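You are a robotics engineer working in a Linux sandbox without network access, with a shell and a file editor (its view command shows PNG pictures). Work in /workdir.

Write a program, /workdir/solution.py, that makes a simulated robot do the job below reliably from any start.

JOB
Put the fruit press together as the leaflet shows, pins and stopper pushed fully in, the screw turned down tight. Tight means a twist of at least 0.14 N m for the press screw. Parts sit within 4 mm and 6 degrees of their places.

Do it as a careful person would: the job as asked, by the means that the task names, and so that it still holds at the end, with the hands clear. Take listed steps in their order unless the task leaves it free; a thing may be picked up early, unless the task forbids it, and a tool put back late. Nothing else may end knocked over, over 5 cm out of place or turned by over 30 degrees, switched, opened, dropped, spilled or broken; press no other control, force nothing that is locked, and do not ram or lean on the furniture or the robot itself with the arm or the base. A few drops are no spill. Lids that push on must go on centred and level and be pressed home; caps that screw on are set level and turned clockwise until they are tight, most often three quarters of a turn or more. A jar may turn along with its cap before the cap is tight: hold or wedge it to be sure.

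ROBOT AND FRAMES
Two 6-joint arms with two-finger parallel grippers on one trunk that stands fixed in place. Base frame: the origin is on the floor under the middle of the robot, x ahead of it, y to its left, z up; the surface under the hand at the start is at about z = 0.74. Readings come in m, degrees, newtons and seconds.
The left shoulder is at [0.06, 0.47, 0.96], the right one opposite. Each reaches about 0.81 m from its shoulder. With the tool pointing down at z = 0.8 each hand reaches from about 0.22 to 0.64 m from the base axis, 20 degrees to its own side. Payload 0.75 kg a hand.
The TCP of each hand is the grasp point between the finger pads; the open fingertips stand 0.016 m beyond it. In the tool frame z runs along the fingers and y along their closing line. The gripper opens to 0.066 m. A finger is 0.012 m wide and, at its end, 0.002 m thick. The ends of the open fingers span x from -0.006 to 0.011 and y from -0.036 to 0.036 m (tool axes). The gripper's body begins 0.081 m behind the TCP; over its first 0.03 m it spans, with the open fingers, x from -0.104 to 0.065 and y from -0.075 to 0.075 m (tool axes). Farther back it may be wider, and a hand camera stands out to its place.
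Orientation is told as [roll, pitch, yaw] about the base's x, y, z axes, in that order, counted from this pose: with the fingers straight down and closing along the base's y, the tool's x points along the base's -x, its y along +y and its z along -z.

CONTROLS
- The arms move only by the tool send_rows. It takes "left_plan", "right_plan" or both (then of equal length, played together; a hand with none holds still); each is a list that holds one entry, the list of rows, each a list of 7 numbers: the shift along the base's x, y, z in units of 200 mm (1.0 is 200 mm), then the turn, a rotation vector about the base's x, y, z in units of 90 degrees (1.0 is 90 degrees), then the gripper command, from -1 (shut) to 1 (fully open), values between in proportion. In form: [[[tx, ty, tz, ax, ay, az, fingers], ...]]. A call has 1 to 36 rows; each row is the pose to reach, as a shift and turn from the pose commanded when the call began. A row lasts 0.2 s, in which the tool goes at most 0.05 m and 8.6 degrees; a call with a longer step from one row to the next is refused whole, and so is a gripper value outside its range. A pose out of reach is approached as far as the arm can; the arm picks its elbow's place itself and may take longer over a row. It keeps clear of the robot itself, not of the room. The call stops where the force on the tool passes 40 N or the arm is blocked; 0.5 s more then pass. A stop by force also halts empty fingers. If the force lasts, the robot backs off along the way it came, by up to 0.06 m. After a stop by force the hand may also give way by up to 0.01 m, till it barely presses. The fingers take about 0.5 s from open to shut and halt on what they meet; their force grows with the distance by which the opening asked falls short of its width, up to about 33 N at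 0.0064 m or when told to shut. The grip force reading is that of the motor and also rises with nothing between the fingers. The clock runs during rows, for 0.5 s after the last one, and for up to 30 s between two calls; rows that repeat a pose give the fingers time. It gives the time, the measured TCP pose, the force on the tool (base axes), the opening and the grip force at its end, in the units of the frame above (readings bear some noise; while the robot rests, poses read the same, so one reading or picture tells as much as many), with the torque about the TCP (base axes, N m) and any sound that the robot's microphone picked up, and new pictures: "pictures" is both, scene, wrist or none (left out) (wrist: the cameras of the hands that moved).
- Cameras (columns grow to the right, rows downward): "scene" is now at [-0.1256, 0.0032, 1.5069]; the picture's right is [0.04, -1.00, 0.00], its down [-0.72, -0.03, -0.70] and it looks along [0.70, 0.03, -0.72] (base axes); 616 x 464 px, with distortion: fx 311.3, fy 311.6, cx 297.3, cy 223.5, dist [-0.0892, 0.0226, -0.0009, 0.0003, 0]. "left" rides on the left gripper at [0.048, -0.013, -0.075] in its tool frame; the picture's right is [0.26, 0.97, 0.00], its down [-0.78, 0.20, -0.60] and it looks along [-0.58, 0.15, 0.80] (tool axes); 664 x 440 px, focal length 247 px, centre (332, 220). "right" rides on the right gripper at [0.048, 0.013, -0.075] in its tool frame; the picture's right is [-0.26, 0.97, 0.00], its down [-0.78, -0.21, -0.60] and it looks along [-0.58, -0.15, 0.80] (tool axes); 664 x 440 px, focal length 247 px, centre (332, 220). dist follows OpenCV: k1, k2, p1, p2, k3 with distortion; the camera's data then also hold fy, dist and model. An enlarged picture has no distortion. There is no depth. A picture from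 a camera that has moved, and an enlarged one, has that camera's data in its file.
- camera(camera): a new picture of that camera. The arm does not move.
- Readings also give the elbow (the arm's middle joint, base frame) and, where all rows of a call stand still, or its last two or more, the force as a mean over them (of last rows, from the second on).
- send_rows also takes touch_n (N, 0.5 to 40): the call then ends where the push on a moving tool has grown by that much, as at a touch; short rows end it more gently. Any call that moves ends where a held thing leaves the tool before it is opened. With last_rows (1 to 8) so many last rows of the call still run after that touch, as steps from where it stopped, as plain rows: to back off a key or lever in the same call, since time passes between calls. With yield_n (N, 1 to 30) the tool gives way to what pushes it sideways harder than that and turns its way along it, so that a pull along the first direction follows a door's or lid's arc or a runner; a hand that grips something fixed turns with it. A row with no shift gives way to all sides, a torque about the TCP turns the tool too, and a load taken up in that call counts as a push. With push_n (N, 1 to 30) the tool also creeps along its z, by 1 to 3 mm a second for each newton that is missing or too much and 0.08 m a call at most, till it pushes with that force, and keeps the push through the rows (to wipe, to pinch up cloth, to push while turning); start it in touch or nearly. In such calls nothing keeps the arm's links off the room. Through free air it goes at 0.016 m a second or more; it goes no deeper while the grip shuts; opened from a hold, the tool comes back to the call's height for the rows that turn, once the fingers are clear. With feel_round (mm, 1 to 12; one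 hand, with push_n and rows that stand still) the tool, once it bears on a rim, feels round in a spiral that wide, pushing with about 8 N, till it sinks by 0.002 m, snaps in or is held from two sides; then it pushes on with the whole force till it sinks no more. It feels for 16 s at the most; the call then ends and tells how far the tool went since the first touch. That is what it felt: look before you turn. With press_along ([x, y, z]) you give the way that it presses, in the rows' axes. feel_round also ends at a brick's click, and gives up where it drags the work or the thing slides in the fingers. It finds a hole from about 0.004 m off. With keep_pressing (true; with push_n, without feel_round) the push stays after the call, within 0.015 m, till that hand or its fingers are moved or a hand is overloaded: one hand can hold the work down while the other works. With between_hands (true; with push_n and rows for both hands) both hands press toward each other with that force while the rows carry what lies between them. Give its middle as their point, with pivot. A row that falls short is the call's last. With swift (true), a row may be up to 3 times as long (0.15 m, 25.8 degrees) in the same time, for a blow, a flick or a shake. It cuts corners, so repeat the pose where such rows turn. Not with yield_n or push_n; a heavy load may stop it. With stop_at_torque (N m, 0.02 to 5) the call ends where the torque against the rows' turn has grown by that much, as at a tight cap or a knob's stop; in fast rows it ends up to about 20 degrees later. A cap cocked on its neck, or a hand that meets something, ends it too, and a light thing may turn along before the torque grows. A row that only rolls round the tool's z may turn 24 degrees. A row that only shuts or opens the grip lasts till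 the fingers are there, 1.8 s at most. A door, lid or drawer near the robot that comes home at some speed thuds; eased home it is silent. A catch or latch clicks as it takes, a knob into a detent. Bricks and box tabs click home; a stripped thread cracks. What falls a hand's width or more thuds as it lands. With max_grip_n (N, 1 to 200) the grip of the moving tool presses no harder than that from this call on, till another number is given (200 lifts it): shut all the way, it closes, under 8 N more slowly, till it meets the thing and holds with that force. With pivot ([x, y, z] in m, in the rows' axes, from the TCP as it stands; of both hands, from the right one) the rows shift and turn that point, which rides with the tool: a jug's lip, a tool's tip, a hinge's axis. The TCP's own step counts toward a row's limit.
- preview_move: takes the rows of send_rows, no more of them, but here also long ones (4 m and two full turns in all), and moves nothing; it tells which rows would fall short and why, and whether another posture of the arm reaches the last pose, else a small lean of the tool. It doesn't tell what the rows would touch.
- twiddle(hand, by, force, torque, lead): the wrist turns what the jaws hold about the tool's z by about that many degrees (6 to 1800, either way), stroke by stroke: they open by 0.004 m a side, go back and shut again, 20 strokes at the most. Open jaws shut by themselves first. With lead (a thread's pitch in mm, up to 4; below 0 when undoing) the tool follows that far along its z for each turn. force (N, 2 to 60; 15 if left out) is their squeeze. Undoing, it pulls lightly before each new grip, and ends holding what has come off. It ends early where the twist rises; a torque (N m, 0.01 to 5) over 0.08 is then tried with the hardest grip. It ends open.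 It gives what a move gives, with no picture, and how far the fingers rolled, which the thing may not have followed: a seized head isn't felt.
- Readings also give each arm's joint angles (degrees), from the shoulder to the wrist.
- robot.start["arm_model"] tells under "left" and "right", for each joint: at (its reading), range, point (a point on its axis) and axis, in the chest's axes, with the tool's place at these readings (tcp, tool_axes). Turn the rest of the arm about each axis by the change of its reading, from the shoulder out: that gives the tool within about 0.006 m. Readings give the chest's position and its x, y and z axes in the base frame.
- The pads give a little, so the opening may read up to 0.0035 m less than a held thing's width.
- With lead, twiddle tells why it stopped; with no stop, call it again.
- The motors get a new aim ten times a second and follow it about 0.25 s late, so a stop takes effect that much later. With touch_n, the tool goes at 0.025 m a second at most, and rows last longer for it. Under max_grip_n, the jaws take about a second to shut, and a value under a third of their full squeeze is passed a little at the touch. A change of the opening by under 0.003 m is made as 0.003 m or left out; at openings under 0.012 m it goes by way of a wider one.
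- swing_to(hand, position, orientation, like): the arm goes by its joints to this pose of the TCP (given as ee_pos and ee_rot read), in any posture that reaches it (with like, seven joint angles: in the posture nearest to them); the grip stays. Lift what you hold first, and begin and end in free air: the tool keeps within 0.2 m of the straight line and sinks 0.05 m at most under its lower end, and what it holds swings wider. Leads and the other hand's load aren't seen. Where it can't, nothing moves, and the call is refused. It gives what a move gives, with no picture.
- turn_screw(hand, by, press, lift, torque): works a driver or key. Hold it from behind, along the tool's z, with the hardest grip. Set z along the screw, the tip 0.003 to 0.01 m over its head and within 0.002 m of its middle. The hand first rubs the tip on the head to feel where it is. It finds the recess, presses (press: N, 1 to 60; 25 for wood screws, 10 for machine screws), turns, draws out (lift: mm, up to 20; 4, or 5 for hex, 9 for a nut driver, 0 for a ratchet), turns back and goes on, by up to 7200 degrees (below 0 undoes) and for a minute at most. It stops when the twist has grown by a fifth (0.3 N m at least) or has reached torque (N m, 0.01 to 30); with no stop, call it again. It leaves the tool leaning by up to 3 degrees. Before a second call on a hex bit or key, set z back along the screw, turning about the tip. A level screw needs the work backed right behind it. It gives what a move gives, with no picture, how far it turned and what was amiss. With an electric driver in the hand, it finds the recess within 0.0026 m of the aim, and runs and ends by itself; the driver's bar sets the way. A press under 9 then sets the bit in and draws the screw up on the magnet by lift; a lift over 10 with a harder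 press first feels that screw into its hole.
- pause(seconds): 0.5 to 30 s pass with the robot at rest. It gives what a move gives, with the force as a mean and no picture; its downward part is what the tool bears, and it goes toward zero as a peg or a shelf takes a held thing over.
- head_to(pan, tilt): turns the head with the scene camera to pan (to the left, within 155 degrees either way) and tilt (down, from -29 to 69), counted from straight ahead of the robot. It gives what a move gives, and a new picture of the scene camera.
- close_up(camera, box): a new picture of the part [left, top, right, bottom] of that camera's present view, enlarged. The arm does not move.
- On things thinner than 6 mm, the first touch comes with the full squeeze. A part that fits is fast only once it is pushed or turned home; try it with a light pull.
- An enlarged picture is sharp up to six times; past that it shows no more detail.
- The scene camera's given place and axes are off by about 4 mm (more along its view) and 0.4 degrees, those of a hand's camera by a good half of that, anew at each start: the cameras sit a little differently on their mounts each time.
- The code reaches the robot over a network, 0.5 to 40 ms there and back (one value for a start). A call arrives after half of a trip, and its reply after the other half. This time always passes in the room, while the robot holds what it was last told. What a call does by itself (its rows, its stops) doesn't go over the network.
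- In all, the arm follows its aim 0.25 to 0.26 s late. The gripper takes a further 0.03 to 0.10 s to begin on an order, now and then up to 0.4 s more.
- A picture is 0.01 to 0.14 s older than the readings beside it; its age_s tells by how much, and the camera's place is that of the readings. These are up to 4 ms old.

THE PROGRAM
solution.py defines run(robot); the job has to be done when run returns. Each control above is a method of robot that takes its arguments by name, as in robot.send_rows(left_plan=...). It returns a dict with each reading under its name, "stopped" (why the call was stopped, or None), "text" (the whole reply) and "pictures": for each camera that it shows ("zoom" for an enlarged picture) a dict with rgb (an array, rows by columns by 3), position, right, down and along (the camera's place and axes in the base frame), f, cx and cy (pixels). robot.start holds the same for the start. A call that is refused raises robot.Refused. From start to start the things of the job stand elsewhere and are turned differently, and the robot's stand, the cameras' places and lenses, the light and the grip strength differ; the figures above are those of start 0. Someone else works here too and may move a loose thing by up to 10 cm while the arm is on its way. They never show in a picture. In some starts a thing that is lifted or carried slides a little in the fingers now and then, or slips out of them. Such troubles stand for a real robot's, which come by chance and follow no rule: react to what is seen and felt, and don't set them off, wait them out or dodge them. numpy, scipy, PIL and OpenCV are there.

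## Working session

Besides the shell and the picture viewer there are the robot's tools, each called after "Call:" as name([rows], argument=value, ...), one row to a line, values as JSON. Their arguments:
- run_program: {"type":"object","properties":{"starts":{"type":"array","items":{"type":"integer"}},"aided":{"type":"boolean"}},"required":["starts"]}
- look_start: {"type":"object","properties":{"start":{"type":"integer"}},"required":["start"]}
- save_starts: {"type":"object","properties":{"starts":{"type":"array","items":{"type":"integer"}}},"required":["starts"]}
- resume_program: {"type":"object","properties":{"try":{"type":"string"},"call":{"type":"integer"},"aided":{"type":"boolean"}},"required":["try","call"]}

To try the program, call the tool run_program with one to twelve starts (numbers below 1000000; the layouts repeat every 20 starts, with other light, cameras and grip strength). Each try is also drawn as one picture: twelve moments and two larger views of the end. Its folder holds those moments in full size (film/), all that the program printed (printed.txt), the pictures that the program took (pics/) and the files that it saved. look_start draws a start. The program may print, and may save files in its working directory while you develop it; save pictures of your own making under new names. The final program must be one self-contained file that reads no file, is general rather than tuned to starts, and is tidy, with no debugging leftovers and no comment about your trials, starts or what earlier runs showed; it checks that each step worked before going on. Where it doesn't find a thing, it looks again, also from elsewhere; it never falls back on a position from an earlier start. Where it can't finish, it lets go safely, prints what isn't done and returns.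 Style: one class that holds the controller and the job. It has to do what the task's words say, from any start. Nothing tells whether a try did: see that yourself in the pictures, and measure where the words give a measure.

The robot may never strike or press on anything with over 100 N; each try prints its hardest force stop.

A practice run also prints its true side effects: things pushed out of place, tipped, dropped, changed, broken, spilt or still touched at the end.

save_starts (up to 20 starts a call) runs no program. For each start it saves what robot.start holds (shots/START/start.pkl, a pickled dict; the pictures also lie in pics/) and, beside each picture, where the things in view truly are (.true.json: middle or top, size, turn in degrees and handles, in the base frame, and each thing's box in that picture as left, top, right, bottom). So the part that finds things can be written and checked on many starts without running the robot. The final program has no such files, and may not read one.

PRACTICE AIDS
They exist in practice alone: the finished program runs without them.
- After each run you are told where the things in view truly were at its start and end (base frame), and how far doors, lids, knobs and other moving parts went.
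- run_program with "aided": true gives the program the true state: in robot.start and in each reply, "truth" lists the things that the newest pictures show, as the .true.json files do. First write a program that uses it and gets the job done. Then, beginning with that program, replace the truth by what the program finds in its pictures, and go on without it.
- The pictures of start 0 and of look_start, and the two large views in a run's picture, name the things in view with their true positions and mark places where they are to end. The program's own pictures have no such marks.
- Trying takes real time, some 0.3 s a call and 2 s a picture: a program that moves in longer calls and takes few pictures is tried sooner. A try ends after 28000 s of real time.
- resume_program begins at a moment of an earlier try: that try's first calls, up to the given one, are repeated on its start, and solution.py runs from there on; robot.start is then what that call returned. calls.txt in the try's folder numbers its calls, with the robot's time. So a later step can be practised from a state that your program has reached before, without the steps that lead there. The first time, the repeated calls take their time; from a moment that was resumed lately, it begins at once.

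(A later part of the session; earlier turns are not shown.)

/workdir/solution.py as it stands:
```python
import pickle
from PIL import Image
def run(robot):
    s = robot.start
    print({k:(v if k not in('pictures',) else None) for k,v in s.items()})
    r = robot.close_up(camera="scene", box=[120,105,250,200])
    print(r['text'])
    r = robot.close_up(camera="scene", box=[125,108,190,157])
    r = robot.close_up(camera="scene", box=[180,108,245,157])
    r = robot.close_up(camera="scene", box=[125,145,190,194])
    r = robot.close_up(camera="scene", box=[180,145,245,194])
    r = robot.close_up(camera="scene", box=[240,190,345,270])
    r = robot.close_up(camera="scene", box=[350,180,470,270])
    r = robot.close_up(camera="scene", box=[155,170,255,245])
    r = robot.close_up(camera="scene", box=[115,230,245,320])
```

View /workdir/tmp/leaf.png

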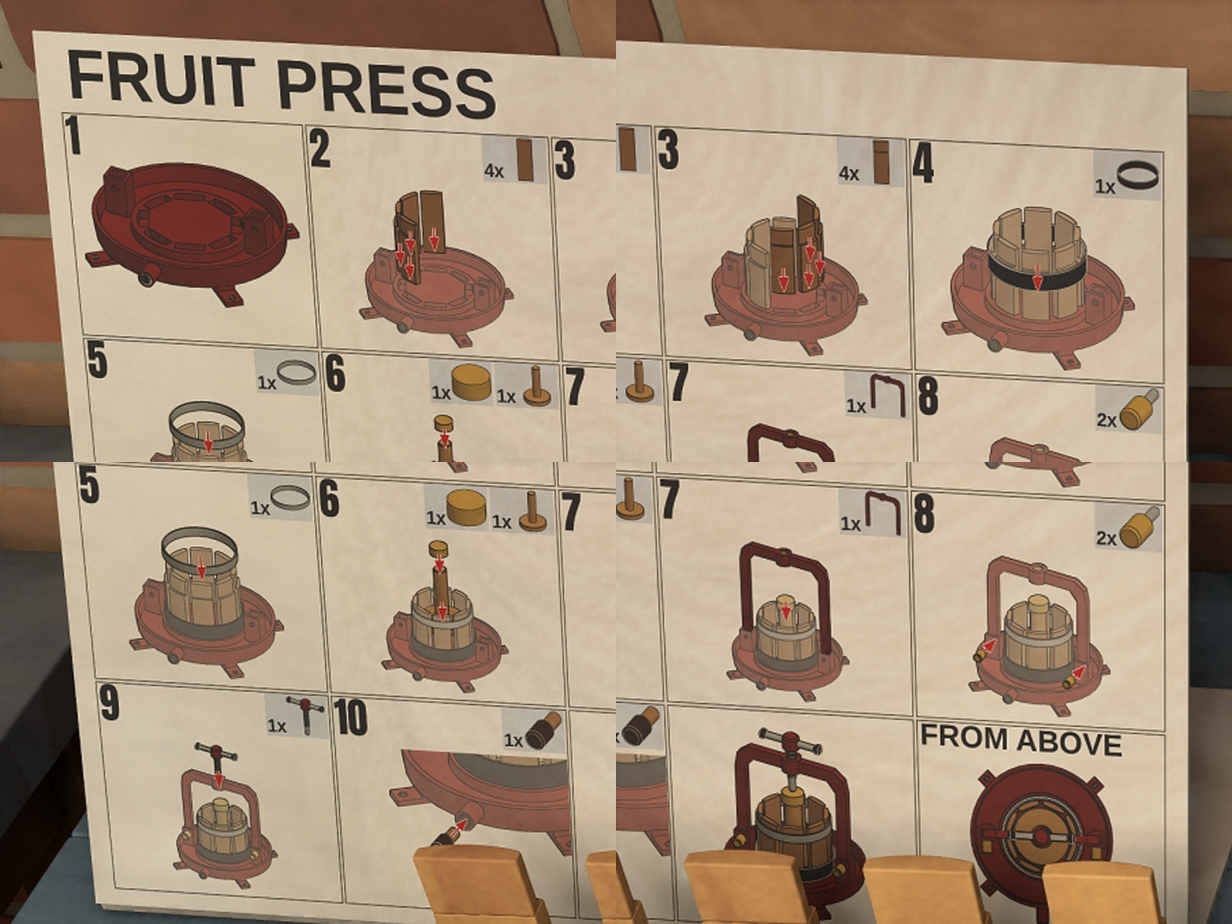

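View /workdir/tmp/all.png

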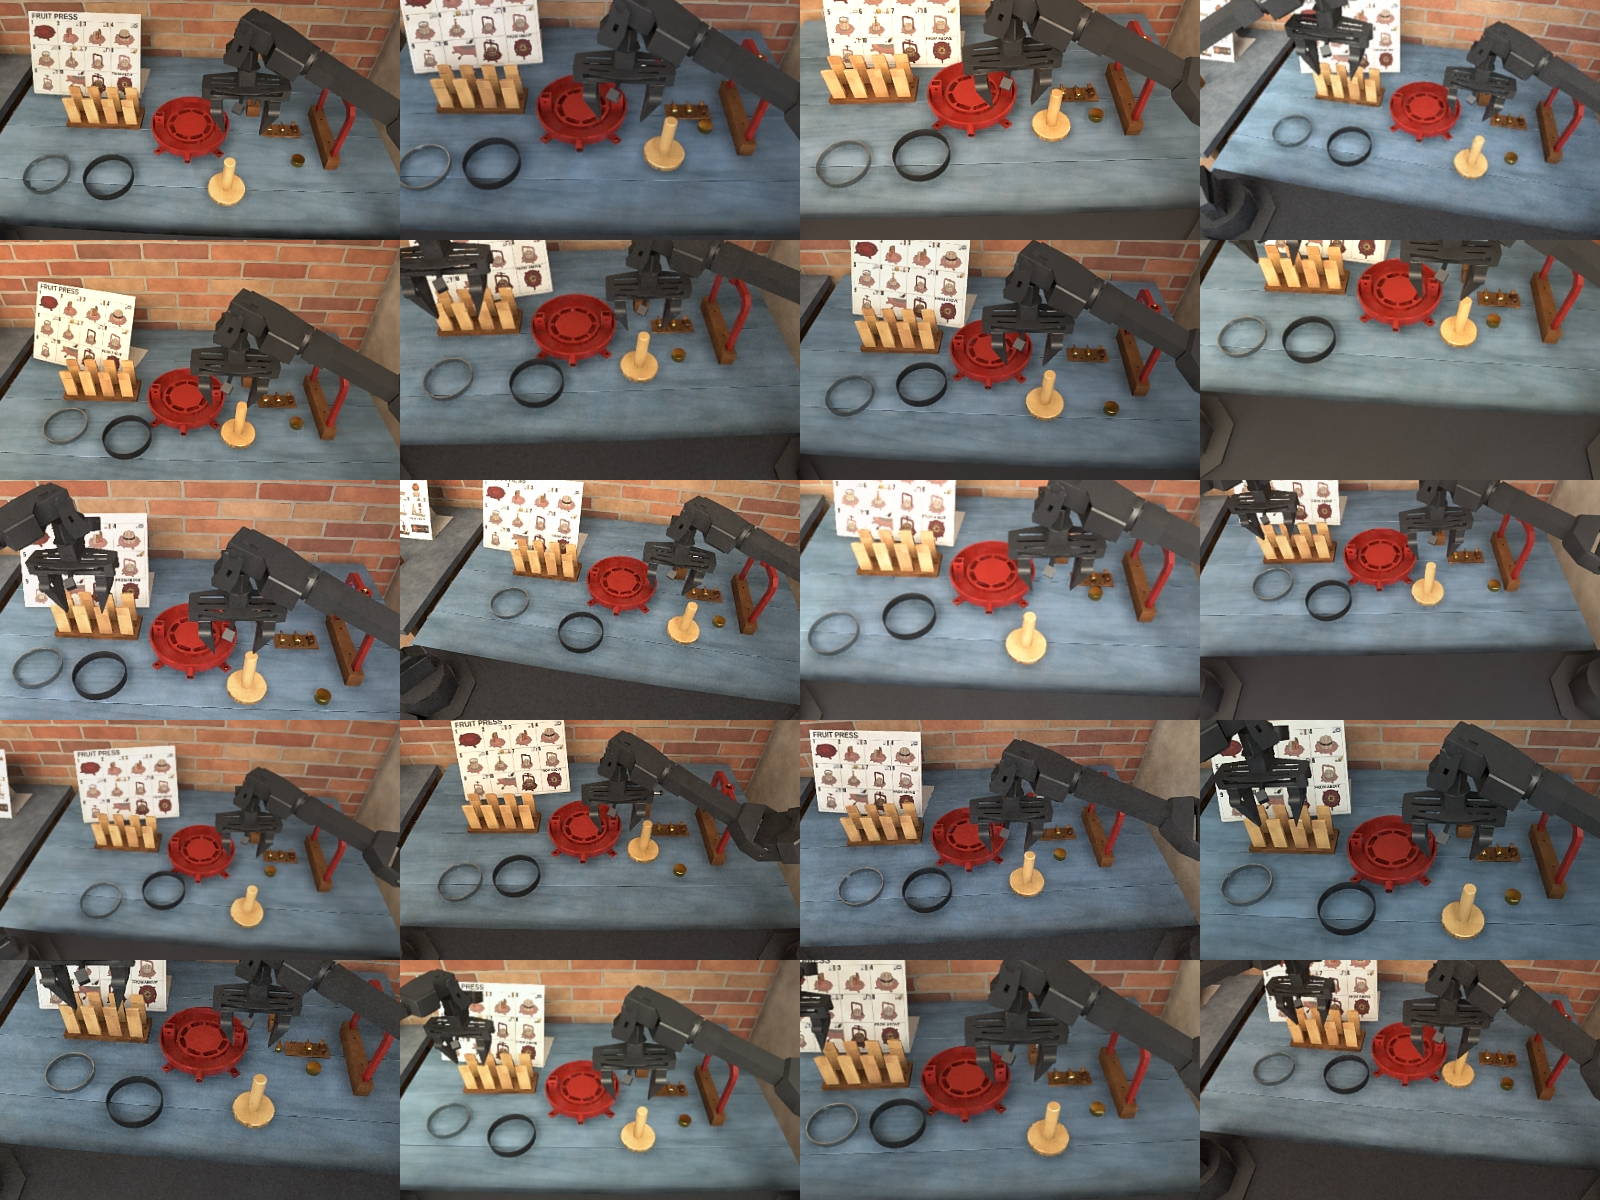

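```bash
cd /workdir; python3 -c "
import pickle,json,numpy as np
for i in range(20):
    s=pickle.load(open(f'shots/{i}/start.pkl','rb'))
    T={}
    for c in ('scene','left','right'):
        for t in json.load(open(f'shots/{i}/pics/000_{c}.true.json'))['things']:
            T[(t['name'],tuple(t['centre']))]=t
    st=[t for t in T.values() if 'stave' in t['name']]
    print(i,'L',s['left_ee_pos'],'R',s['right_ee_pos'],s['head pan, tilt'],s['chest position'],s['pictures']['scene']['position'],s['pictures']['scene']['f'],s['pictures']['left']['f'],s['pictures']['right']['f'],s['pictures']['scene']['rgb'].shape,s['pictures']['left']['rgb'].shape)
    print('   staves',len(st),np.mean([t['centre'] for t in st],0).round(3),st[0]['yaw'],st[0]['size'],'; '.join(f\"{t['name'].split()[0] if 'hoop' in t['name'] else t['name'].split()[-1]} {t['centre']} {t['yaw']:.0f}\" for t in T.values() if 'stave' not in t['name']))
print(s.keys(), s['pictures']['scene'].keys())
print({t['name']:(t['size'],t['foot_top_z']) for t in T.values()})
"
```

```text
0 L [0.2696, 0.767, 1.0934] R [0.2845, -0.0558, 1.0771] [2.2, 45.9] [0.0001, 0.0, 0.9602] [-0.1256  0.0032  1.5069] 311.3 246.6 246.6 (464, 616, 3) (440, 664, 3)
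   staves 8 [0.63  0.345 0.801] -90.0 [0.039, 0.014, 0.115] wide [0.382, 0.277, 0.753] -82; narrow [0.384, 0.468, 0.748] -107; plunger [0.36, -0.065, 0.807] -67; cap [0.468, -0.287, 0.75] -117; yoke [0.565, -0.385, 0.856] 0; pin [0.601, -0.213, 0.761] -90; pin [0.601, -0.255, 0.761] -90; stopper [0.601, -0.297, 0.761] -90
1 L [0.2163, 0.6887, 1.1227] R [0.2881, -0.0339, 1.0669] [0.5, 48.8] [0.0002, -0.0002, 0.96] [-1.2820e-01  8.0000e-04  1.5028e+00] 365.0 246.6 246.6 (464, 616, 3) (440, 664, 3)
   staves 8 [0.63  0.345 0.801] -90.0 [0.039, 0.014, 0.115] wide [0.403, 0.271, 0.753] -79; narrow [0.389, 0.448, 0.748] -86; plunger [0.443, -0.168, 0.807] -73; cap [0.536, -0.295, 0.75] -85; yoke [0.565, -0.385, 0.856] 0; pin [0.601, -0.213, 0.761] -90; pin [0.601, -0.255, 0.761] -90; stopper [0.601, -0.297, 0.761] -90
2 L [0.276, 0.7618, 1.0134] R [0.2876, -0.0375, 1.0609] [-1.7, 50.6] [-0.0, 0.0, 0.96] [-0.1298 -0.0023  1.5004] 355.7 246.6 246.6 (464, 616, 3) (440, 664, 3)
   staves 8 [0.63  0.345 0.801] -90.0 [0.039, 0.014, 0.115] wide [0.388, 0.176, 0.753] -123; narrow [0.369, 0.376, 0.748] -92; plunger [0.479, -0.166, 0.807] -107; cap [0.51, -0.297, 0.75] -98; yoke [0.565, -0.385, 0.856] 0; pin [0.601, -0.213, 0.761] -90; pin [0.595, -0.256, 0.761] -85; stopper [0.601, -0.297, 0.761] -90
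3 L [0.2793, 0.2181, 1.1547] R [0.3466, -0.0709, 1.0223] [11.1, 49.3] [-0.0002, 0.0001, 0.9598] [-0.13    0.0151  1.5022] 283.7 246.6 246.6 (464, 616, 3) (440, 664, 3)
   staves 8 [0.63  0.345 0.801] -90.0 [0.039, 0.014, 0.115] wide [0.383, 0.272, 0.753] -95; narrow [0.411, 0.489, 0.748] -72; plunger [0.389, -0.122, 0.807] -84; cap [0.433, -0.251, 0.75] -109; yoke [0.565, -0.385, 0.856] 0; pin [0.601, -0.213, 0.761] -90; pin [0.601, -0.255, 0.761] -90; stopper [0.601, -0.297, 0.761] -90
4 L [0.2743, 0.7642, 1.0484] R [0.2837, -0.0625, 1.0855] [1.6, 40.3] [0.0001, -0.0001, 0.96] [-0.1213  0.0024  1.515 ] 309.7 246.6 246.6 (464, 616, 3) (440, 664, 3)
   staves 8 [0.63  0.345 0.801] -90.0 [0.039, 0.014, 0.115] wide [0.431, 0.22, 0.753] -107; narrow [0.467, 0.423, 0.748] -96; plunger [0.457, -0.114, 0.807] -116; cap [0.498, -0.301, 0.75] -96; yoke [0.565, -0.385, 0.856] 0; pin [0.601, -0.213, 0.761] -90; pin [0.601, -0.255, 0.761] -90; stopper [0.601, -0.297, 0.761] -90
5 L [0.2815, 0.2148, 1.1253] R [0.3375, -0.1076, 1.0229] [-1.3, 52.2] [0.0001, -0.0, 0.96] [-0.1314 -0.0017  1.4981] 336.9 246.6 246.6 (464, 616, 3) (440, 664, 3)
   staves 8 [0.63  0.345 0.801] -90.0 [0.039, 0.014, 0.115] wide [0.391, 0.148, 0.753] -109; narrow [0.414, 0.398, 0.748] -128; plunger [0.44, -0.134, 0.807] -71; cap [0.475, -0.252, 0.75] -108; yoke [0.565, -0.385, 0.856] 0; pin [0.601, -0.213, 0.761] -90; pin [0.601, -0.255, 0.761] -90; stopper [0.601, -0.297, 0.761] -90
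6 L [0.2712, 0.7656, 1.0334] R [0.2884, -0.0335, 1.0578] [2.4, 48.5] [0.0, -0.0001, 0.96] [-0.1278  0.0034  1.5033] 330.1 246.6 246.6 (464, 616, 3) (440, 664, 3)
   staves 8 [0.63  0.345 0.801] -90.0 [0.039, 0.014, 0.115] wide [0.453, 0.244, 0.753] -114; narrow [0.405, 0.447, 0.748] -79; plunger [0.402, -0.109, 0.807] -103; cap [0.391, -0.292, 0.75] -67; yoke [0.565, -0.385, 0.856] 0; pin [0.601, -0.213, 0.761] -90; pin [0.601, -0.255, 0.761] -90; stopper [0.601, -0.297, 0.761] -90
7 L [0.328, 0.2604, 1.0973] R [0.2864, -0.049, 1.0788] [4.4, 57.2] [-0.0002, -0.0001, 0.9601] [-0.1368  0.0053  1.4918] 335.9 246.6 246.6 (464, 616, 3) (440, 664, 3)
   staves 8 [0.63  0.345 0.801] -90.0 [0.039, 0.014, 0.115] wide [0.398, 0.287, 0.753] -85; narrow [0.397, 0.482, 0.748] -84; plunger [0.458, -0.126, 0.807] -78; cap [0.505, -0.229, 0.75] -108; yoke [0.565, -0.385, 0.856] 0; pin [0.601, -0.213, 0.761] -90; pin [0.601, -0.255, 0.761] -90; stopper [0.601, -0.297, 0.761] -90
8 L [0.3467, 0.2345, 1.0946] R [0.2869, -0.0425, 1.0637] [2.5, 41.6] [0.0001, -0.0001, 0.9601] [-0.1222  0.0037  1.5132] 350.2 246.6 246.6 (464, 616, 3) (440, 664, 3)
   staves 8 [0.63  0.345 0.801] -90.0 [0.039, 0.014, 0.115] wide [0.442, 0.295, 0.753] -88; narrow [0.459, 0.478, 0.748] -92; plunger [0.426, -0.099, 0.807] -71; cap [0.401, -0.294, 0.75] -120; yoke [0.565, -0.385, 0.856] 0; pin [0.601, -0.213, 0.761] -90; pin [0.601, -0.255, 0.761] -90; stopper [0.601, -0.297, 0.761] -90
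9 L [0.2173, 0.6878, 1.1239] R [0.3449, -0.0804, 1.0227] [9.6, 50.4] [-0.0, 0.0001, 0.9598] [-0.1307  0.013   1.5006] 277.8 246.6 246.6 (464, 616, 3) (440, 664, 3)
   staves 8 [0.63  0.345 0.801] -90.0 [0.039, 0.014, 0.115] wide [0.358, 0.153, 0.753] -84; narrow [0.439, 0.429, 0.748] -69; plunger [0.422, -0.172, 0.807] -80; cap [0.475, -0.295, 0.75] -107; yoke [0.565, -0.385, 0.856] 0; pin [0.601, -0.213, 0.761] -90; pin [0.601, -0.255, 0.761] -90; stopper [0.601, -0.297, 0.761] -90
10 L [0.2684, 0.7674, 1.0119] R [0.28, -0.0754, 1.0639] [2.8, 50.6] [-0.0001, 0.0001, 0.96] [-0.1299  0.0037  1.5003] 341.9 246.6 246.6 (464, 616, 3) (440, 664, 3)
   staves 8 [0.63  0.345 0.801] -90.0 [0.039, 0.014, 0.115] wide [0.424, 0.27, 0.753] -93; narrow [0.36, 0.468, 0.748] -67; plunger [0.347, -0.051, 0.807] -50; cap [0.534, -0.256, 0.75] -57; yoke [0.565, -0.385, 0.856] 0; pin [0.601, -0.213, 0.761] -90; pin [0.601, -0.255, 0.761] -90; stopper [0.601, -0.297, 0.761] -90
11 L [0.419, 0.294, 1.0245] R [0.3435, -0.0844, 1.0228] [-1.2, 54.5] [-0.0001, 0.0002, 0.96] [-0.1336 -0.0016  1.4953] 288.9 246.6 246.6 (464, 616, 3) (440, 664, 3)
   staves 8 [0.63  0.345 0.801] -90.0 [0.039, 0.014, 0.115] wide [0.41, 0.212, 0.753] -105; narrow [0.482, 0.414, 0.748] -73; plunger [0.439, -0.105, 0.807] -106; cap [0.461, -0.329, 0.75] -98; yoke [0.565, -0.385, 0.856] 0; pin [0.597, -0.214, 0.761] -84; pin [0.601, -0.255, 0.761] -90; stopper [0.601, -0.297, 0.761] -90
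12 L [0.2749, 0.7609, 1.0989] R [0.3475, -0.0672, 1.0219] [4.4, 44.8] [-0.0002, -0.0001, 0.9598] [-0.1249  0.0064  1.5085] 273.1 246.6 246.6 (464, 616, 3) (440, 664, 3)
   staves 8 [0.63  0.345 0.801] -90.0 [0.039, 0.014, 0.115] wide [0.404, 0.164, 0.753] -80; narrow [0.348, 0.368, 0.748] -85; plunger [0.341, -0.113, 0.807] -94; cap [0.517, -0.208, 0.75] -65; yoke [0.565, -0.385, 0.856] 0; pin [0.601, -0.213, 0.761] -90; pin [0.601, -0.255, 0.761] -90; stopper [0.601, -0.297, 0.761] -90
13 L [0.2715, 0.7646, 1.0122] R [0.3522, -0.0371, 1.0216] [0.5, 48.9] [0.0, 0.0001, 0.96] [-1.2810e-01  8.0000e-04  1.5027e+00] 294.7 246.6 246.6 (464, 616, 3) (440, 664, 3)
   staves 8 [0.63  0.345 0.801] -90.0 [0.039, 0.014, 0.115] wide [0.392, 0.257, 0.753] -85; narrow [0.37, 0.434, 0.748] -82; plunger [0.502, -0.147, 0.807] -90; cap [0.419, -0.257, 0.75] -53; yoke [0.565, -0.385, 0.856] 0; pin [0.601, -0.213, 0.761] -90; pin [0.601, -0.255, 0.761] -90; stopper [0.601, -0.297, 0.761] -90
14 L [0.2767, 0.762, 1.0356] R [0.2845, -0.0544, 1.0499] [-3.5, 47.5] [-0.0002, 0.0, 0.96] [-0.1271 -0.0049  1.5046] 302.8 246.6 246.6 (464, 616, 3) (440, 664, 3)
   staves 8 [0.63  0.345 0.801] -90.0 [0.039, 0.014, 0.115] wide [0.383, 0.175, 0.753] -108; narrow [0.407, 0.381, 0.748] -100; plunger [0.398, -0.124, 0.807] -109; cap [0.498, -0.247, 0.75] -78; yoke [0.565, -0.385, 0.856] 0; pin [0.602, -0.196, 0.755] -91; pin [0.601, -0.255, 0.761] -90; stopper [0.601, -0.297, 0.761] -90
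15 L [0.3439, 0.2384, 1.0939] R [0.282, -0.0673, 1.0821] [2.3, 45.7] [0.0001, 0.0001, 0.96] [-0.1255  0.0033  1.5071] 363.5 246.6 246.6 (464, 616, 3) (440, 664, 3)
   staves 8 [0.63  0.345 0.801] -90.0 [0.039, 0.014, 0.115] wide [0.391, 0.154, 0.753] -115; narrow [0.457, 0.437, 0.748] -70; plunger [0.368, -0.134, 0.807] -80; cap [0.44, -0.271, 0.75] -88; yoke [0.565, -0.385, 0.856] 0; pin [0.599, -0.212, 0.761] -93; pin [0.601, -0.255, 0.761] -90; stopper [0.601, -0.297, 0.761] -90
16 L [0.288, 0.2072, 1.1456] R [0.3497, -0.055, 1.0222] [4.9, 52.5] [0.0002, -0.0001, 0.9599] [-0.1319  0.0064  1.4979] 351.9 246.6 246.6 (464, 616, 3) (440, 664, 3)
   staves 8 [0.63  0.345 0.801] -90.0 [0.039, 0.014, 0.115] wide [0.365, 0.21, 0.753] -83; narrow [0.448, 0.41, 0.748] -58; plunger [0.37, -0.094, 0.807] -119; cap [0.521, -0.264, 0.75] -105; yoke [0.565, -0.385, 0.856] 0; pin [0.602, -0.172, 0.749] 81; pin [0.601, -0.255, 0.761] -90; stopper [0.601, -0.297, 0.761] -90
17 L [0.4168, 0.3091, 1.0444] R [0.2831, -0.0629, 1.0654] [-0.2, 45.2] [-0.0001, -0.0001, 0.96] [-1.2500e-01 -2.0000e-04  1.5079e+00] 297.3 246.6 246.6 (464, 616, 3) (440, 664, 3)
   staves 8 [0.63  0.345 0.801] -90.0 [0.039, 0.014, 0.115] wide [0.4, 0.26, 0.753] -77; narrow [0.457, 0.482, 0.748] -70; plunger [0.398, -0.125, 0.807] -61; cap [0.459, -0.282, 0.75] -98; yoke [0.565, -0.385, 0.856] 0; pin [0.601, -0.213, 0.761] -90; pin [0.601, -0.255, 0.761] -90; stopper [0.601, -0.297, 0.761] -90
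18 L [0.4311, 0.356, 1.0473] R [0.2849, -0.0537, 1.0869] [-2.9, 46.9] [0.0001, -0.0001, 0.9599] [-0.1264 -0.0041  1.5055] 356.5 246.6 246.6 (464, 616, 3) (440, 664, 3)
   staves 8 [0.63  0.345 0.801] -90.0 [0.039, 0.014, 0.115] wide [0.448, 0.228, 0.753] -100; narrow [0.452, 0.406, 0.748] -86; plunger [0.387, -0.16, 0.807] -90; cap [0.472, -0.309, 0.75] -97; yoke [0.565, -0.385, 0.856] 0; pin [0.601, -0.213, 0.761] -90; pin [0.601, -0.255, 0.761] -90; stopper [0.601, -0.297, 0.761] -90
19 L [0.414, 0.2862, 1.0243] R [0.2879, -0.032, 1.0772] [6.1, 51.5] [0.0001, 0.0001, 0.9601] [-0.1311  0.0081  1.4992] 301.6 246.6 246.6 (464, 616, 3) (440, 664, 3)
   staves 8 [0.63  0.345 0.801] -90.0 [0.039, 0.014, 0.115] wide [0.47, 0.242, 0.753] -104; narrow [0.471, 0.492, 0.748] -92; plunger [0.512, -0.115, 0.807] -105; cap [0.488, -0.272, 0.75] -96; yoke [0.565, -0.385, 0.856] 0; pin [0.601, -0.213, 0.761] -90; pin [0.601, -0.255, 0.761] -90; stopper [0.601, -0.297, 0.761] -90
dict_keys(['stopped', 'text', 'time_s', 'left_ee_pos', 'left_ee_rot', 'left_ft_force', 'left_ft_torque', 'left_gripper_width', 'left_finger_force', 'left_joint angles', 'left_elbow', 'right_ee_pos', 'right_ee_rot', 'right_ft_force', 'right_ft_torque', 'right_gripper_width', 'right_finger_force', 'right_joint angles', 'right_elbow', 'chest position', 'chest axes', 'head pan, tilt', 'pictures', 'arm_model']) dict_keys(['position', 'right', 'down', 'along', 'f', 'cx', 'cy', 'fy', 'dist', 'model', 'age_s', 'rgb'])
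{'basket stave': ([0.039, 0.014, 0.115], [0.744, 0.859]), 'wide black hoop': ([0.145, 0.145, 0.026], [0.74, 0.766]), 'narrow bright hoop': ([0.136, 0.136, 0.016], [0.74, 0.756]), 'press plunger': ([0.104, 0.104, 0.135], [0.74, 0.875]), 'thrust cap': ([0.04, 0.04, 0.02], [0.74, 0.76]), 'press yoke': ([0.216, 0.036, 0.224], [0.744, 0.968]), 'yoke pin': ([0.018, 0.048, 0.018], [0.752, 0.77]), 'spout stopper': ([0.018, 0.048, 0.018], [0.752, 0.77])}
```

```bash
cd /workdir
cat > util.py <<'EOF'
import json, numpy as np, cv2
from PIL import Image
def load(p):
    p=p.replace('.png','').replace('.json','')
    d=json.load(open(p+'.json')); d['rgb']=np.array(Image.open(p+'.png').convert('RGB')); return d
def camR(c): 
    R=np.array([c['right'],c['down'],c['along']]).T
    u,_,v=np.linalg.svd(R); return u@v
def ray(c,u,v):
    x=np.array([[[u,v]]],float)
    K=np.array([[c['f'],0,c['cx']],[0,c.get('fy',c['f']),c['cy']],[0,0,1]])
    n=cv2.undistortPoints(x,K,np.array(c.get('dist',[0]*5),float))[0,0]
    return camR(c)@np.array([n[0],n[1],1])
def onz(c,u,v,z):
    r=ray(c,u,v); p=np.array(c['position']); return p+r*(z-p[2])/r[2]
def proj(c,P):
    P=np.atleast_2d(P); q=(P-np.array(c['position']))@camR(c)
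    K=np.array([[c['f'],0,c['cx']],[0,c.get('fy',c['f']),c['cy']],[0,0,1]])
    return cv2.projectPoints(q,np.zeros(3),np.zeros(3),K,np.array(c.get('dist',[0]*5),float))[0][:,0]
EOF
python3 -c "
from util import *
c=load('runs/002_start0/pics/006_zoom'); print({k:v for k,v in c.items() if k!='rgb'})
for n,u,v,z in [('centre',296,190,.77),('foot',108,353,.745),('foot',463,365,.745),('spout',278,413,.76),('sock',118,140,.81),('plunger top',523,415,.875)]: print(n,onz(c,u,v,z))
c=load('runs/002_start0/pics/007_zoom')
for n,u,v,z in [('screw',20,120,.78),('cap',240,400,.76)]: print(n,onz(c,u,v,z))
"; cat runs/002_start0/calls.txt
```

```text
{'position': [-0.1256, 0.0032, 1.5069], 'right': [0.0387, -0.9993, 0.0], 'down': [-0.7176, -0.0278, -0.6959], 'along': [0.6954, 0.0269, -0.7182], 'f': 1790.0, 'cx': 335.8, 'cy': 193.2, 'age_s': 0.033}
centre [0.58959835 0.05375365 0.77      ]
foot [0.48603079 0.15123    0.745     ]
foot [ 0.48517635 -0.04218936  0.745     ]
spout [0.43764457 0.05503265 0.76      ]
sock [0.58580975 0.15240363 0.81      ]
plunger top [ 0.35399278 -0.06045753  0.875     ]
screw [ 0.6866052  -0.16332768  0.78      ]
cap [ 0.45915593 -0.27935633  0.76      ]
1 0.1 s close_up
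2 0.1 s close_up
3 0.1 s close_up
4 0.1 s close_up
5 0.2 s close_up
6 0.2 s close_up
7 0.2 s close_up
8 0.3 s close_up
9 0.3 s close_up
```

```bash
cd /workdir; cat > kin.py <<'EOF'
import numpy as np, pickle
from scipy.spatial.transform import Rotation as Rot
R0=np.diag([-1.,1,-1])
L1,L2,L3=0.3058,0.300,0.200
SH={'left':np.array([.06,.47,.96]),'right':np.array([.06,-.47,.96])}
MODEL=pickle.load(open('/workdir/shots/0/start.pkl','rb'))['arm_model']
def fk(hand,q,model=MODEL):
    m=model[hand]; R=np.eye(3); t=np.zeros(3); pts=[]
    for i in range(7):
        a=np.array(m['axis'][i]); p=np.array(m['point'][i])
        pts.append(R@p+t+[0,0,.96])
        if not a.any(): continue
        r=Rot.from_rotvec(a/np.linalg.norm(a)*np.radians(q[i]-m['at'][i])).as_matrix()
        t=t+R@(p-r@p); R=R@r
    return R@np.array(m['tcp'])+t+[0,0,.96], R@np.array(m['tool_axes']).T, pts
def tool(az,tilt,roll=0):
    return Rot.from_euler('z',az,degrees=True).as_matrix()@Rot.from_euler('y',-tilt,degrees=True).as_matrix()@R0@Rot.from_euler('z',roll,degrees=True).as_matrix()
if __name__=='__main__':
    np.set_printoptions(precision=4,suppress=True)
    for h in('left','right'):
        for q in ([0,0,0,90,0,0,0],[30,0,0,90,0,0,0],[0,0,0,90,30,0,0],[0,0,0,90,0,0,30],[0,0,0,90,0,30,0],[0,30,0,90,0,0,0]):
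            p,R,pts=fk(h,q); print(h,q,p,R.T.round(3).tolist(),pts[3],pts[5])
    for i in range(20):
        s=pickle.load(open(f'shots/{i}/start.pkl','rb'))
        print(i,[ (1000*(fk(h,s[h+'_joint angles'])[0]-s[h+'_ee_pos'])).round(1) for h in('left','right')])
EOF
python3 kin.py
```

```text
left [0, 0, 0, 90, 0, 0, 0] [0.6192 0.47   1.2601] [[0.001, -0.001, -1.0], [0.0, 1.0, -0.001], [1.0, 0.0, 0.001]] [0.1195 0.47   1.26  ] [0.4195 0.47   1.26  ]
left [30, 0, 0, 90, 0, 0, 0] [0.5443 0.1904 1.2601] [[0.0, -0.001, -1.0], [0.5, 0.866, -0.001], [0.866, -0.5, 0.001]] [0.1116 0.4402 1.26  ] [0.3713 0.2903 1.26  ]
left [0, 0, 0, 90, 30, 0, 0] [0.6192 0.47   1.2601] [[0.001, -0.501, -0.866], [0.0, 0.866, -0.501], [1.0, 0.0, 0.001]] [0.1195 0.47   1.26  ] [0.4195 0.47   1.26  ]
left [0, 0, 0, 90, 0, 0, 30] [0.6192 0.47   1.2601] [[0.001, -0.501, -0.866], [-0.0, 0.866, -0.501], [1.0, 0.0, 0.001]] [0.1195 0.47   1.26  ] [0.4195 0.47   1.26  ]
left [0, 0, 0, 90, 0, 30, 0] [0.5925 0.47   1.1602] [[-0.499, -0.001, -0.866], [-0.0, 1.0, -0.001], [0.866, 0.0, -0.499]] [0.1195 0.47   1.26  ] [0.4195 0.47   1.26  ]
left [0, 30, 0, 90, 0, 0, 0] [0.6944 0.47   0.9403] [[-0.499, -0.001, -0.866], [-0.0, 1.0, -0.001], [0.866, 0.0, -0.499]] [0.2615 0.47   1.19  ] [0.5213 0.47   1.0401]
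right [0, 0, 0, 90, 0, 0, 0] [ 0.6193 -0.47    1.26  ] [[0.001, 0.001, -1.0], [0.0, 1.0, 0.001], [1.0, -0.0, 0.001]] [ 0.1195 -0.4701  1.26  ] [ 0.4196 -0.4701  1.26  ]
right [30, 0, 0, 90, 0, 0, 0] [ 0.5443 -0.1903  1.26  ] [[0.0, 0.001, -1.0], [-0.5, 0.866, 0.001], [0.866, 0.5, 0.001]] [ 0.1116 -0.4403  1.26  ] [ 0.3714 -0.2903  1.26  ]
right [0, 0, 0, 90, 30, 0, 0] [ 0.6193 -0.47    1.2601] [[0.001, 0.501, -0.866], [0.0, 0.866, 0.501], [1.0, -0.001, 0.001]] [ 0.1195 -0.4701  1.26  ] [ 0.4196 -0.47    1.26  ]
right [0, 0, 0, 90, 0, 0, 30] [ 0.6193 -0.47    1.2601] [[0.001, 0.501, -0.866], [-0.0, 0.866, 0.501], [1.0, -0.0, 0.001]] [ 0.1195 -0.4701  1.26  ] [ 0.4196 -0.4701  1.26  ]
right [0, 0, 0, 90, 0, 30, 0] [ 0.5926 -0.47    1.1602] [[-0.499, 0.001, -0.866], [0.0, 1.0, 0.001], [0.866, -0.0, -0.499]] [ 0.1195 -0.4701  1.26  ] [ 0.4196 -0.4701  1.26  ]
right [0, 30, 0, 90, 0, 0, 0] [ 0.6944 -0.47    0.9402] [[-0.499, 0.001, -0.866], [0.0, 1.0, 0.001], [0.866, -0.0, -0.499]] [ 0.2616 -0.4701  1.19  ] [ 0.5214 -0.4701  1.04  ]
0 [array([ 0.6, -0.2, -0.1]), array([ 0.2,  0.1, -0.5])]
1 [array([-0.2,  0.1,  0. ]), array([0. , 0.1, 0.2])]
2 [array([-0.,  0.,  0.]), array([-0. , -0.3,  0.6])]
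3 [array([ 0.2, -0.2, -0.1]), array([ 0.1, -0.2, -0.1])]
4 [array([-0.2, -0.2, -0.1]), array([ 0., -0., -0.])]
5 [array([0.3, 0.1, 0.1]), array([-0.6,  0.3,  0.2])]
6 [array([ 0. , -0.1,  0.3]), array([ 0.1,  0.5, -0.1])]
7 [array([0.2, 0.1, 0. ]), array([-0.3,  0. , -0.2])]
8 [array([ 0.5,  0.1, -0. ]), array([-0.5,  0.6,  0. ])]
9 [array([ 0.2, -0.3, -0.1]), array([ 0.2, -0.2, -0.2])]
10 [array([ 0.5, -0.1, -0.2]), array([ 0.3,  0.1, -0. ])]
11 [array([0. , 0.1, 0.3]), array([ 0.1,  0.3, -0.5])]
12 [array([ 0.2, -0.2,  0.5]), array([ 0.1,  0.2, -0.5])]
13 [array([ 0.1, -0.2,  0.2]), array([ 0. ,  0.2, -0.1])]
14 [array([ 0.2, -0. ,  0.1]), array([ 0.4,  0.2, -0.3])]
15 [array([-0.1, -0.3, -0.1]), array([ 0.3, -0.1, -0.2])]
16 [array([ 0.2,  0.4, -0.3]), array([0. , 0.1, 0.4])]
17 [array([ 0.2, -0.3,  0. ]), array([ 0.5,  0.2, -0.3])]
18 [array([-0. ,  0.2, -0.2]), array([-0. ,  0.2, -0.1])]
19 [array([-0.3,  0.5, -0.9]), array([-0. ,  0.2,  0.3])]
```

```bash
cd /workdir; cat >> kin.py <<'EOF'
EOF
cat > ex_core.py <<'EOF'
import numpy as np, pickle, time
from scipy.spatial.transform import Rotation as Rot
np.set_printoptions(precision=4,suppress=True,linewidth=200)
R0=np.diag([-1.,1,-1])
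RT=np.array([[0,0,1.],[0,1,0],[-1,0,0]])
SH={'left':np.array([.06,.47,.96]),'right':np.array([.06,-.47,.96])}
SG={'left':-1,'right':1}
def rot(ax,d): return Rot.from_euler(ax,d,degrees=True).as_matrix()
def tool(az,tilt,roll=0): return rot('z',az)@rot('y',-tilt)@R0@rot('z',roll)
def ik(h,p,R,flip=False):
    s=SG[h]; w=p-0.1997*R[:,2]-SH[h]; az=np.degrees(np.arctan2(w[1],w[0])); r=np.hypot(w[0],w[1]); d=np.hypot(r,w[2])
    L1,L2=np.hypot(.06,.3),.3
    if d>L1+L2-1e-4: return None
    bend=np.degrees(np.arccos((d*d-L1*L1-L2*L2)/(2*L1*L2)))
    up=np.degrees(np.arctan2(w[2],r)+np.arccos((d*d+L1*L1-L2*L2)/(2*L1*d)))
    q1=78.69-up; q3=bend+11.31
    W=(rot('z',az)@rot('y',q1+q3-90)).T@R@RT.T
    a,b,c=Rot.from_matrix(W).as_euler('XYX',degrees=True)
    if flip: a,b,c=a-180*np.sign(a),-b,c-180*np.sign(c)
    return np.array([s*az,q1,0,q3,s*a,b,s*c])
class C:
    def __init__(s,robot):
        s.r=robot; s.last=robot.start; s.log=[]; s.cmd={h:s.pose(h) for h in SH}; s.g={h:1. for h in SH}; s.n=0
    def pose(s,h): return np.array(s.last[h+'_ee_pos']), rot('xyz',s.last[h+'_ee_rot'])@R0
    def keep(s,r,tag=''):
        if 'left_ee_pos' in r: s.last=r
        s.log.append((tag,{k:v for k,v in r.items() if k!='pictures'},dict(s.cmd))); return r
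    def err(s,h):
        p,R=s.pose(h); return 1000*(p-s.cmd[h][0]), np.degrees(Rot.from_matrix(R@s.cmd[h][1].T).as_rotvec())
    def show(s,h,tag=''):
        e=s.err(h); l=s.last; print(tag,h,'t',l['time_s'],'p',l[h+'_ee_pos'],'e',e[0].round(1),e[1].round(1),'F',l[h+'_ft_force'],'T',l[h+'_ft_torque'],'w',l[h+'_gripper_width'],l[h+'_finger_force'],'q',l[h+'_joint angles'],l['stopped'])
    def move(s,h,p=None,R=None,g=None,v=.03,w=7,hold=0,**kw):
        p0,Ra=s.cmd[h]; p=p0 if p is None else np.array(p,float); R=Ra if R is None else R
        if g is not None: s.g[h]=g
        rv=np.degrees(Rot.from_matrix(R@Ra.T).as_rotvec()); d=p-p0
        n=int(max(1,np.ceil(np.linalg.norm(d)/v),np.ceil(np.linalg.norm(rv)/w)))
        assert n+hold<=36,n
        rows=[[*(d*t/.2),*(rv*t/90),s.g[h]] for t in [(i+1)/n for i in range(n)]+[1]*hold]
        r=s.r.send_rows(**{h+'_plan':[[[float(x) for x in q] for q in rows]]},**kw); s.cmd[h]=(p,R); s.keep(r,'move')
        if r['stopped']: print('STOP',r['text']); s.cmd[h]=s.pose(h)
        return r
    def swing(s,h,p,R,flip=False):
        p=np.array(p,float); q=ik(h,p,R,flip)
        r=s.r.swing_to(hand=h,position=p.tolist(),orientation=Rot.from_matrix(R@R0).as_euler('xyz',degrees=True).tolist(),like=q.tolist()); s.cmd[h]=(p,R); return s.keep(r,'swing')
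    def pic(s,c,tag=''): return s.keep(s.r.camera(camera=c),'pic '+tag)['pictures'][c]
    def zoom(s,c,box,tag=''): return s.keep(s.r.close_up(camera=c,box=[float(b) for b in box]),'zoom '+tag)['pictures']['zoom']
    def save(s): pickle.dump(s.log,open('log.pkl','wb'))
EOF
cat > ex1.py <<'EOF'
def run(robot):
    import os,sys
    print(os.getcwd(), os.path.exists('/workdir/kin.py'), sys.version)
    c=C(robot)
    t0=time.time()
    r=c.move('right',[.3,-.5,1.15],tool(0,0)); c.show('right'); print(r['text']); print(time.time()-t0)
    c.pic('scene')
    for b in ([240,190,345,270],[345,185,425,245],[400,175,480,270],[375,215,405,238],[383,250,413,272],[115,235,180,300],[175,245,245,305],[295,250,360,310],[345,190,385,220]): c.zoom('scene',b)
    print(time.time()-t0)
    for p,az,tilt,roll in [([.5,.15,.92],-35,20,0),([.5,.15,.92],-35,45,180),([.45,.05,.86],0,45,180),([.55,.2,.92],-70,40,180),([.52,.35,.93],0,30,180),([.55,.28,.93],-60,30,180)]:
        R=tool(az,tilt,roll)
        if roll: R=tool(az,tilt,170 if az<=-35 else -170)
        q=ik('left',np.array(p),R); print(q)
        try:
            r=c.swing('left',p,R); c.show('left'); c.pic('left')
        except robot.Refused as e: print('refused',e)
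    print(r['text'])
    c.swing('left',[.3,.5,1.15],tool(0,0))
    for p,az,tilt,roll in [([.55,-.22,.92],10,10,0),([.55,-.22,.90],20,45,170),([.6,-.15,.92],30,45,170),([.42,-.28,.86],0,0,0),([.5,-.05,.92],40,45,170)]:
        R=tool(az,tilt,roll)
        q=ik('right',np.array(p),R); print(q)
        try:
            r=c.swing('right',p,R); c.show('right'); c.pic('right')
        except robot.Refused as e: print('refused',e)
    print(time.time()-t0)
    c.save()
EOF
cat ex_core.py ex1.py > solution.py; python3 -c "
from ex_core import *
s=pickle.load(open('shots/0/start.pkl','rb'))
for h in SH: print(ik(h,np.array(s[h+'_ee_pos']),rot('xyz',s[h+'_ee_rot'])@R0),s[h+'_joint angles'])
"
```

```text
[-54.8106   2.0373   0.      81.1938   0.0408  98.2105 -54.6969] [-54.7, 2.2, 0.0, 81.0, 0.0, 98.3, -54.7]
[ 61.5153  25.2292   0.      51.0857   0.0649 104.4035  61.3289] [61.5, 25.3, 0.0, 51.1, 0.1, 104.3, 61.3]
```

Call:
run_program(starts=[0], aided=true)

```text
start 0: the program ran to its end; ended at 41 s after 34 calls; force stops 0; side effects: none; picture: runs/003_start0/film.png
truly, at the start (base frame, m): basket stave middle [0.6, 0.441, 0.801], turned -90.0 degrees; basket stave middle [0.6, 0.377, 0.801], turned -90.0 degrees; basket stave middle [0.6, 0.313, 0.801], turned -90.0 degrees; basket stave middle [0.6, 0.249, 0.801], turned -90.0 degrees; basket stave middle [0.66, 0.441, 0.801], turned -90.0 degrees; basket stave middle [0.66, 0.377, 0.801], turned -90.0 degrees; basket stave middle [0.66, 0.313, 0.801], turned -90.0 degrees; basket stave middle [0.66, 0.249, 0.801], turned -90.0 degrees; wide black hoop middle [0.382, 0.277, 0.753], turned -82.0 degrees; narrow bright hoop middle [0.384, 0.468, 0.748], turned -107.0 degrees; press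 plunger middle [0.36, -0.065, 0.807], turned -67.0 degrees; thrust cap middle [0.468, -0.287, 0.75], turned -117.0 degrees; press yoke middle [0.565, -0.385, 0.856], turned 0.0 degrees; yoke pin middle [0.601, -0.213, 0.761], turned -90.0 degrees; yoke pin middle [0.601, -0.255, 0.761], turned -90.0 degrees; spout stopper middle [0.601, -0.297, 0.761], turned -90.0 degrees
truly, at the end (base frame, m): basket stave middle [0.6, 0.441, 0.801], turned -90.0 degrees; basket stave middle [0.6, 0.377, 0.801], turned -90.0 degrees; basket stave middle [0.6, 0.313, 0.801], turned -90.0 degrees; basket stave middle [0.6, 0.249, 0.801], turned -90.0 degrees; basket stave middle [0.66, 0.441, 0.801], turned -90.0 degrees; basket stave middle [0.66, 0.377, 0.801], turned -90.0 degrees; basket stave middle [0.66, 0.313, 0.801], turned -90.0 degrees; basket stave middle [0.66, 0.249, 0.801], turned -90.0 degrees; wide black hoop middle [0.382, 0.277, 0.753], turned -82.0 degrees; narrow bright hoop middle [0.384, 0.468, 0.748], turned -107.0 degrees; press plunger middle [0.36, -0.065, 0.807], turned -67.0 degrees; thrust cap middle [0.468, -0.287, 0.75], turned -117.0 degrees; press yoke middle [0.565, -0.385, 0.856], turned 0.0 degrees; yoke pin middle [0.601, -0.213, 0.761], turned -90.0 degrees; yoke pin middle [0.601, -0.255, 0.761], turned -90.0 degrees; spout stopper middle [0.601, -0.297, 0.761], turned -90.0 degrees
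[  18.4278   10.6997    0.      107.2695  -16.2461   34.3994 -160.3847]
 left t 18.8 p [0.5174, 0.35, 0.9107] e [ -2.6   0.  -19.3] [0.5 2.2 0.2] F [10.1, -3.2, -1.8] T [0.05, 0.25, 0.16] w 0.0659 0.1 q [18.5, 13.0, 0.0, 107.4, -16.1, 34.4, -160.2] None
[ 13.2381  23.0785   0.      88.3343  28.1347  50.5766 128.5988]
 left t 23.2 p [0.5466, 0.2804, 0.924] e [-3.4  0.4 -6. ] [ 0.5  0.5 -0.5] F [-5.1, 2.3, 1.5] T [0.09, 0.1, -0.1] w 0.0659 0.1 q [13.4, 23.4, 0.0, 89.0, 28.0, 50.4, 128.0] None
time_s: 23.2
left_ee_pos: [0.5466, 0.2804, 0.924]
left_ee_rot: [5.8, 28.8, 131.0]
left_ft_force: [-5.1, 2.3, 1.5]
left_ft_torque: [0.09, 0.1, -0.1]
left_gripper_width: 0.0659
left_finger_force: 0.1
left_joint angles: [13.4, 23.4, 0.0, 89.0, 28.0, 50.4, 128.0]
left_elbow: [0.229, 0.4301, 1.2119]
right_ee_pos: [0.3001, -0.5017, 1.1573]
right_ee_rot: [1.3, -0.1, -0.2]
right_ft_force: [-2.0, -0.2, -2.3]
right_ft_torque: [-0.06, -0.15, -0.04]
right_gripper_width: 0.0659
right_finger_force: 0.1
right_joint angles: [-8.6, -19.2, 0.0, 91.0, 1.3, 108.3, -8.0]
right_elbow: [0.018, -0.464, 1.2631]
chest position: [0.0001, 0.0, 0.9602]
chest axes: [[1.0, 0.0, 0.0], [0.0, 1.0, 0.0], [0.0, 0.0, 1.0]]
head pan, tilt: [2.2, 45.9]
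[28.1564 35.1898  0.     65.1665 -3.2977 70.1626 19.0185]
 right t 27.5 p [0.5456, -0.2233, 0.9112] e [-4.4 -3.3 -8.8] [-0.7  1.5 -0.2] F [-11.3, -6.5, -1.5] T [-0.06, 0.25, -0.01] w 0.0659 0.1 q [28.0, 35.7, 0.0, 65.9, -3.2, 70.6, 18.9] None
[  29.4452   21.7326    0.      104.0117  -34.8835   11.7065 -148.9703]
 right t 30.4 p [0.5485, -0.2227, 0.878] e [ -1.5  -2.7 -22. ] [-1.3  2.2 -0.3] F [9.1, 5.5, -4.5] T [-0.2, 0.12, -0.07] w 0.0659 0.1 q [29.3, 24.2, 0.0, 103.6, -34.5, 12.2, -149.3] None
[ 30.8395  32.4197   0.      81.1307  -1.6227  21.4605 172.1039]
 right t 35.2 p [0.5967, -0.1534, 0.9097] e [ -3.3  -3.4 -10.3] [-1.   1.   0.1] F [-11.4, -7.3, 0.6] T [0.03, -0.22, 0.06] w 0.0659 0.1 q [30.8, 32.9, 0.0, 81.9, -2.0, 21.6, 172.0] None
[ 27.8241  19.2718   0.     103.7953  -0.      56.933   27.8241]
 right t 37.8 p [0.4176, -0.28, 0.8449] e [ -2.4   0.  -15.1] [-0.8  1.6 -0.4] F [8.7, 5.8, -3.8] T [0.12, -0.19, -0.02] w 0.0659 0.0 q [27.9, 21.6, 0.0, 103.5, 0.1, 56.7, 28.2] None
[  44.7751   29.029     0.       87.0723  -10.2667   19.2848 -176.9178]
 right t 41.1 p [0.4968, -0.0551, 0.9087] e [ -3.2  -5.1 -11.3] [-1.3  1.2 -0.6] F [-7.5, -9.5, 1.0] T [-0.22, 0.15, 0.0] w 0.0659 0.0 q [44.8, 29.5, 0.0, 87.8, -11.5, 19.9, -175.5] None
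25.480095148086548
```

```bash
cd /workdir; head -3 runs/003_start0/printed.txt; grep -n "^[0-9.]*$" runs/003_start0/printed.txt; grep "left t" runs/003_start0/printed.txt; ls runs/003_start0 runs/003_start0/pics | grep -v json | tr '\n' ' '
cat > mont.py <<'EOF'
import sys,glob
from PIL import Image, ImageDraw
def mont(files,out,cols=2,scale=1.0):
    ims=[Image.open(f).convert('RGB') for f in files]
    ims=[i.resize((int(i.width*scale),int(i.height*scale)),Image.LANCZOS) for i in ims]
    w=max(i.width for i in ims); h=max(i.height for i in ims)
    o=Image.new('RGB',(cols*w,h*((len(ims)+cols-1)//cols)))
    for k,(i,f) in enumerate(zip(ims,files)):
        ImageDraw.Draw(i).text((3,3),f.split('/')[-1][:-4],fill=(255,255,0)); o.paste(i,((k%cols)*w,(k//cols)*h))
    o.save(out)
if __name__=='__main__':
    run=glob.glob(f'runs/{sys.argv[1]}*')[0]; cols=int(sys.argv[2]); sc=float(sys.argv[3])
    fs=[sorted(glob.glob(f'{run}/pics/{int(n):03d}_*.png'))[0] for n in sys.argv[4:]]
    mont(fs,'tmp/m.png',cols,sc)
EOF
python3 mont.py 003 2 1 3 4 5 6 7 11
```

```text
/workdir/runs/003_start0 True 3.13.15 (main, Aug  5 2026, 12:25:43) [GCC 15.3.0]
 right t 3.8 p [0.2995, -0.4998, 1.1549] e [-0.5  0.2  4.9] [ 0.8  0.1 -0. ] F [-5.6, 0.4, -8.7] T [-0.08, -0.25, -0.04] w 0.0659 0.1 q [-7.7, -19.4, 0.0, 91.5, 0.8, 108.1, -7.5] None
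time_s: 3.8
24:1.1770904064178467
25:6.09126353263855
68:25.480095148086548
 left t 6.5 p [0.4994, 0.1521, 0.9165] e [-0.6  2.1 -3.5] [ 0.4  0.4 -0.2] F [-0.2, 0.1, 3.2] T [0.2, 0.2, -0.05] w 0.0659 0.1 q [36.0, 27.4, 0.0, 80.8, -0.4, 52.4, 1.0] None
 left t 9.4 p [0.4982, 0.1525, 0.8958] e [ -1.8   2.5 -24.2] [1.4 2.3 0.4] F [9.8, -7.1, -3.8] T [0.15, 0.26, 0.1] w 0.0659 0.1 q [36.3, 21.0, 0.0, 104.7, -4.7, 12.0, -164.1] None
 left t 11.1 p [0.448, 0.0538, 0.8526] e [-2.   3.8 -7.4] [0.6 1.  0.1] F [-5.4, 9.2, 2.0] T [-0.17, 0.1, -0.12] w 0.0659 0.1 q [59.2, 38.5, 0.0, 84.0, -55.1, 47.1, -95.5] None
 left t 14.6 p [0.546, 0.2012, 0.8916] e [ -4.    1.2 -28.4] [ 1.6  2.6 -0.6] F [3.9, -1.6, -4.9] T [0.13, -0.26, 0.1] w 0.0659 0.2 q [18.7, 31.4, 0.0, 85.4, 42.3, 47.5, 113.7] None
 left t 18.8 p [0.5174, 0.35, 0.9107] e [ -2.6   0.  -19.3] [0.5 2.2 0.2] F [10.1, -3.2, -1.8] T [0.05, 0.25, 0.16] w 0.0659 0.1 q [18.5, 13.0, 0.0, 107.4, -16.1, 34.4, -160.2] None
 left t 23.2 p [0.5466, 0.2804, 0.924] e [-3.4  0.4 -6. ] [ 0.5  0.5 -0.5] F [-5.1, 2.3, 1.5] T [0.09, 0.1, -0.1] w 0.0659 0.1 q [13.4, 23.4, 0.0, 89.0, 28.0, 50.4, 128.0] None
runs/003_start0: calls.txt film film.png log.pkl pics printed.txt solution.py  runs/003_start0/pics: 000_left.png 000_right.png 000_scene.png 002_scene.png 003_zoom.png 004_zoom.png 005_zoom.png 006_zoom.png 007_zoom.png 008_zoom.png 009_zoom.png 010_zoom.png 011_zoom.png 013_left.png 016_left.png 018_left.png 021_left.png 023_left.png 026_left.png 029_right.png 032_right.png 034_right.png 037_right.png 039_right.png 
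```

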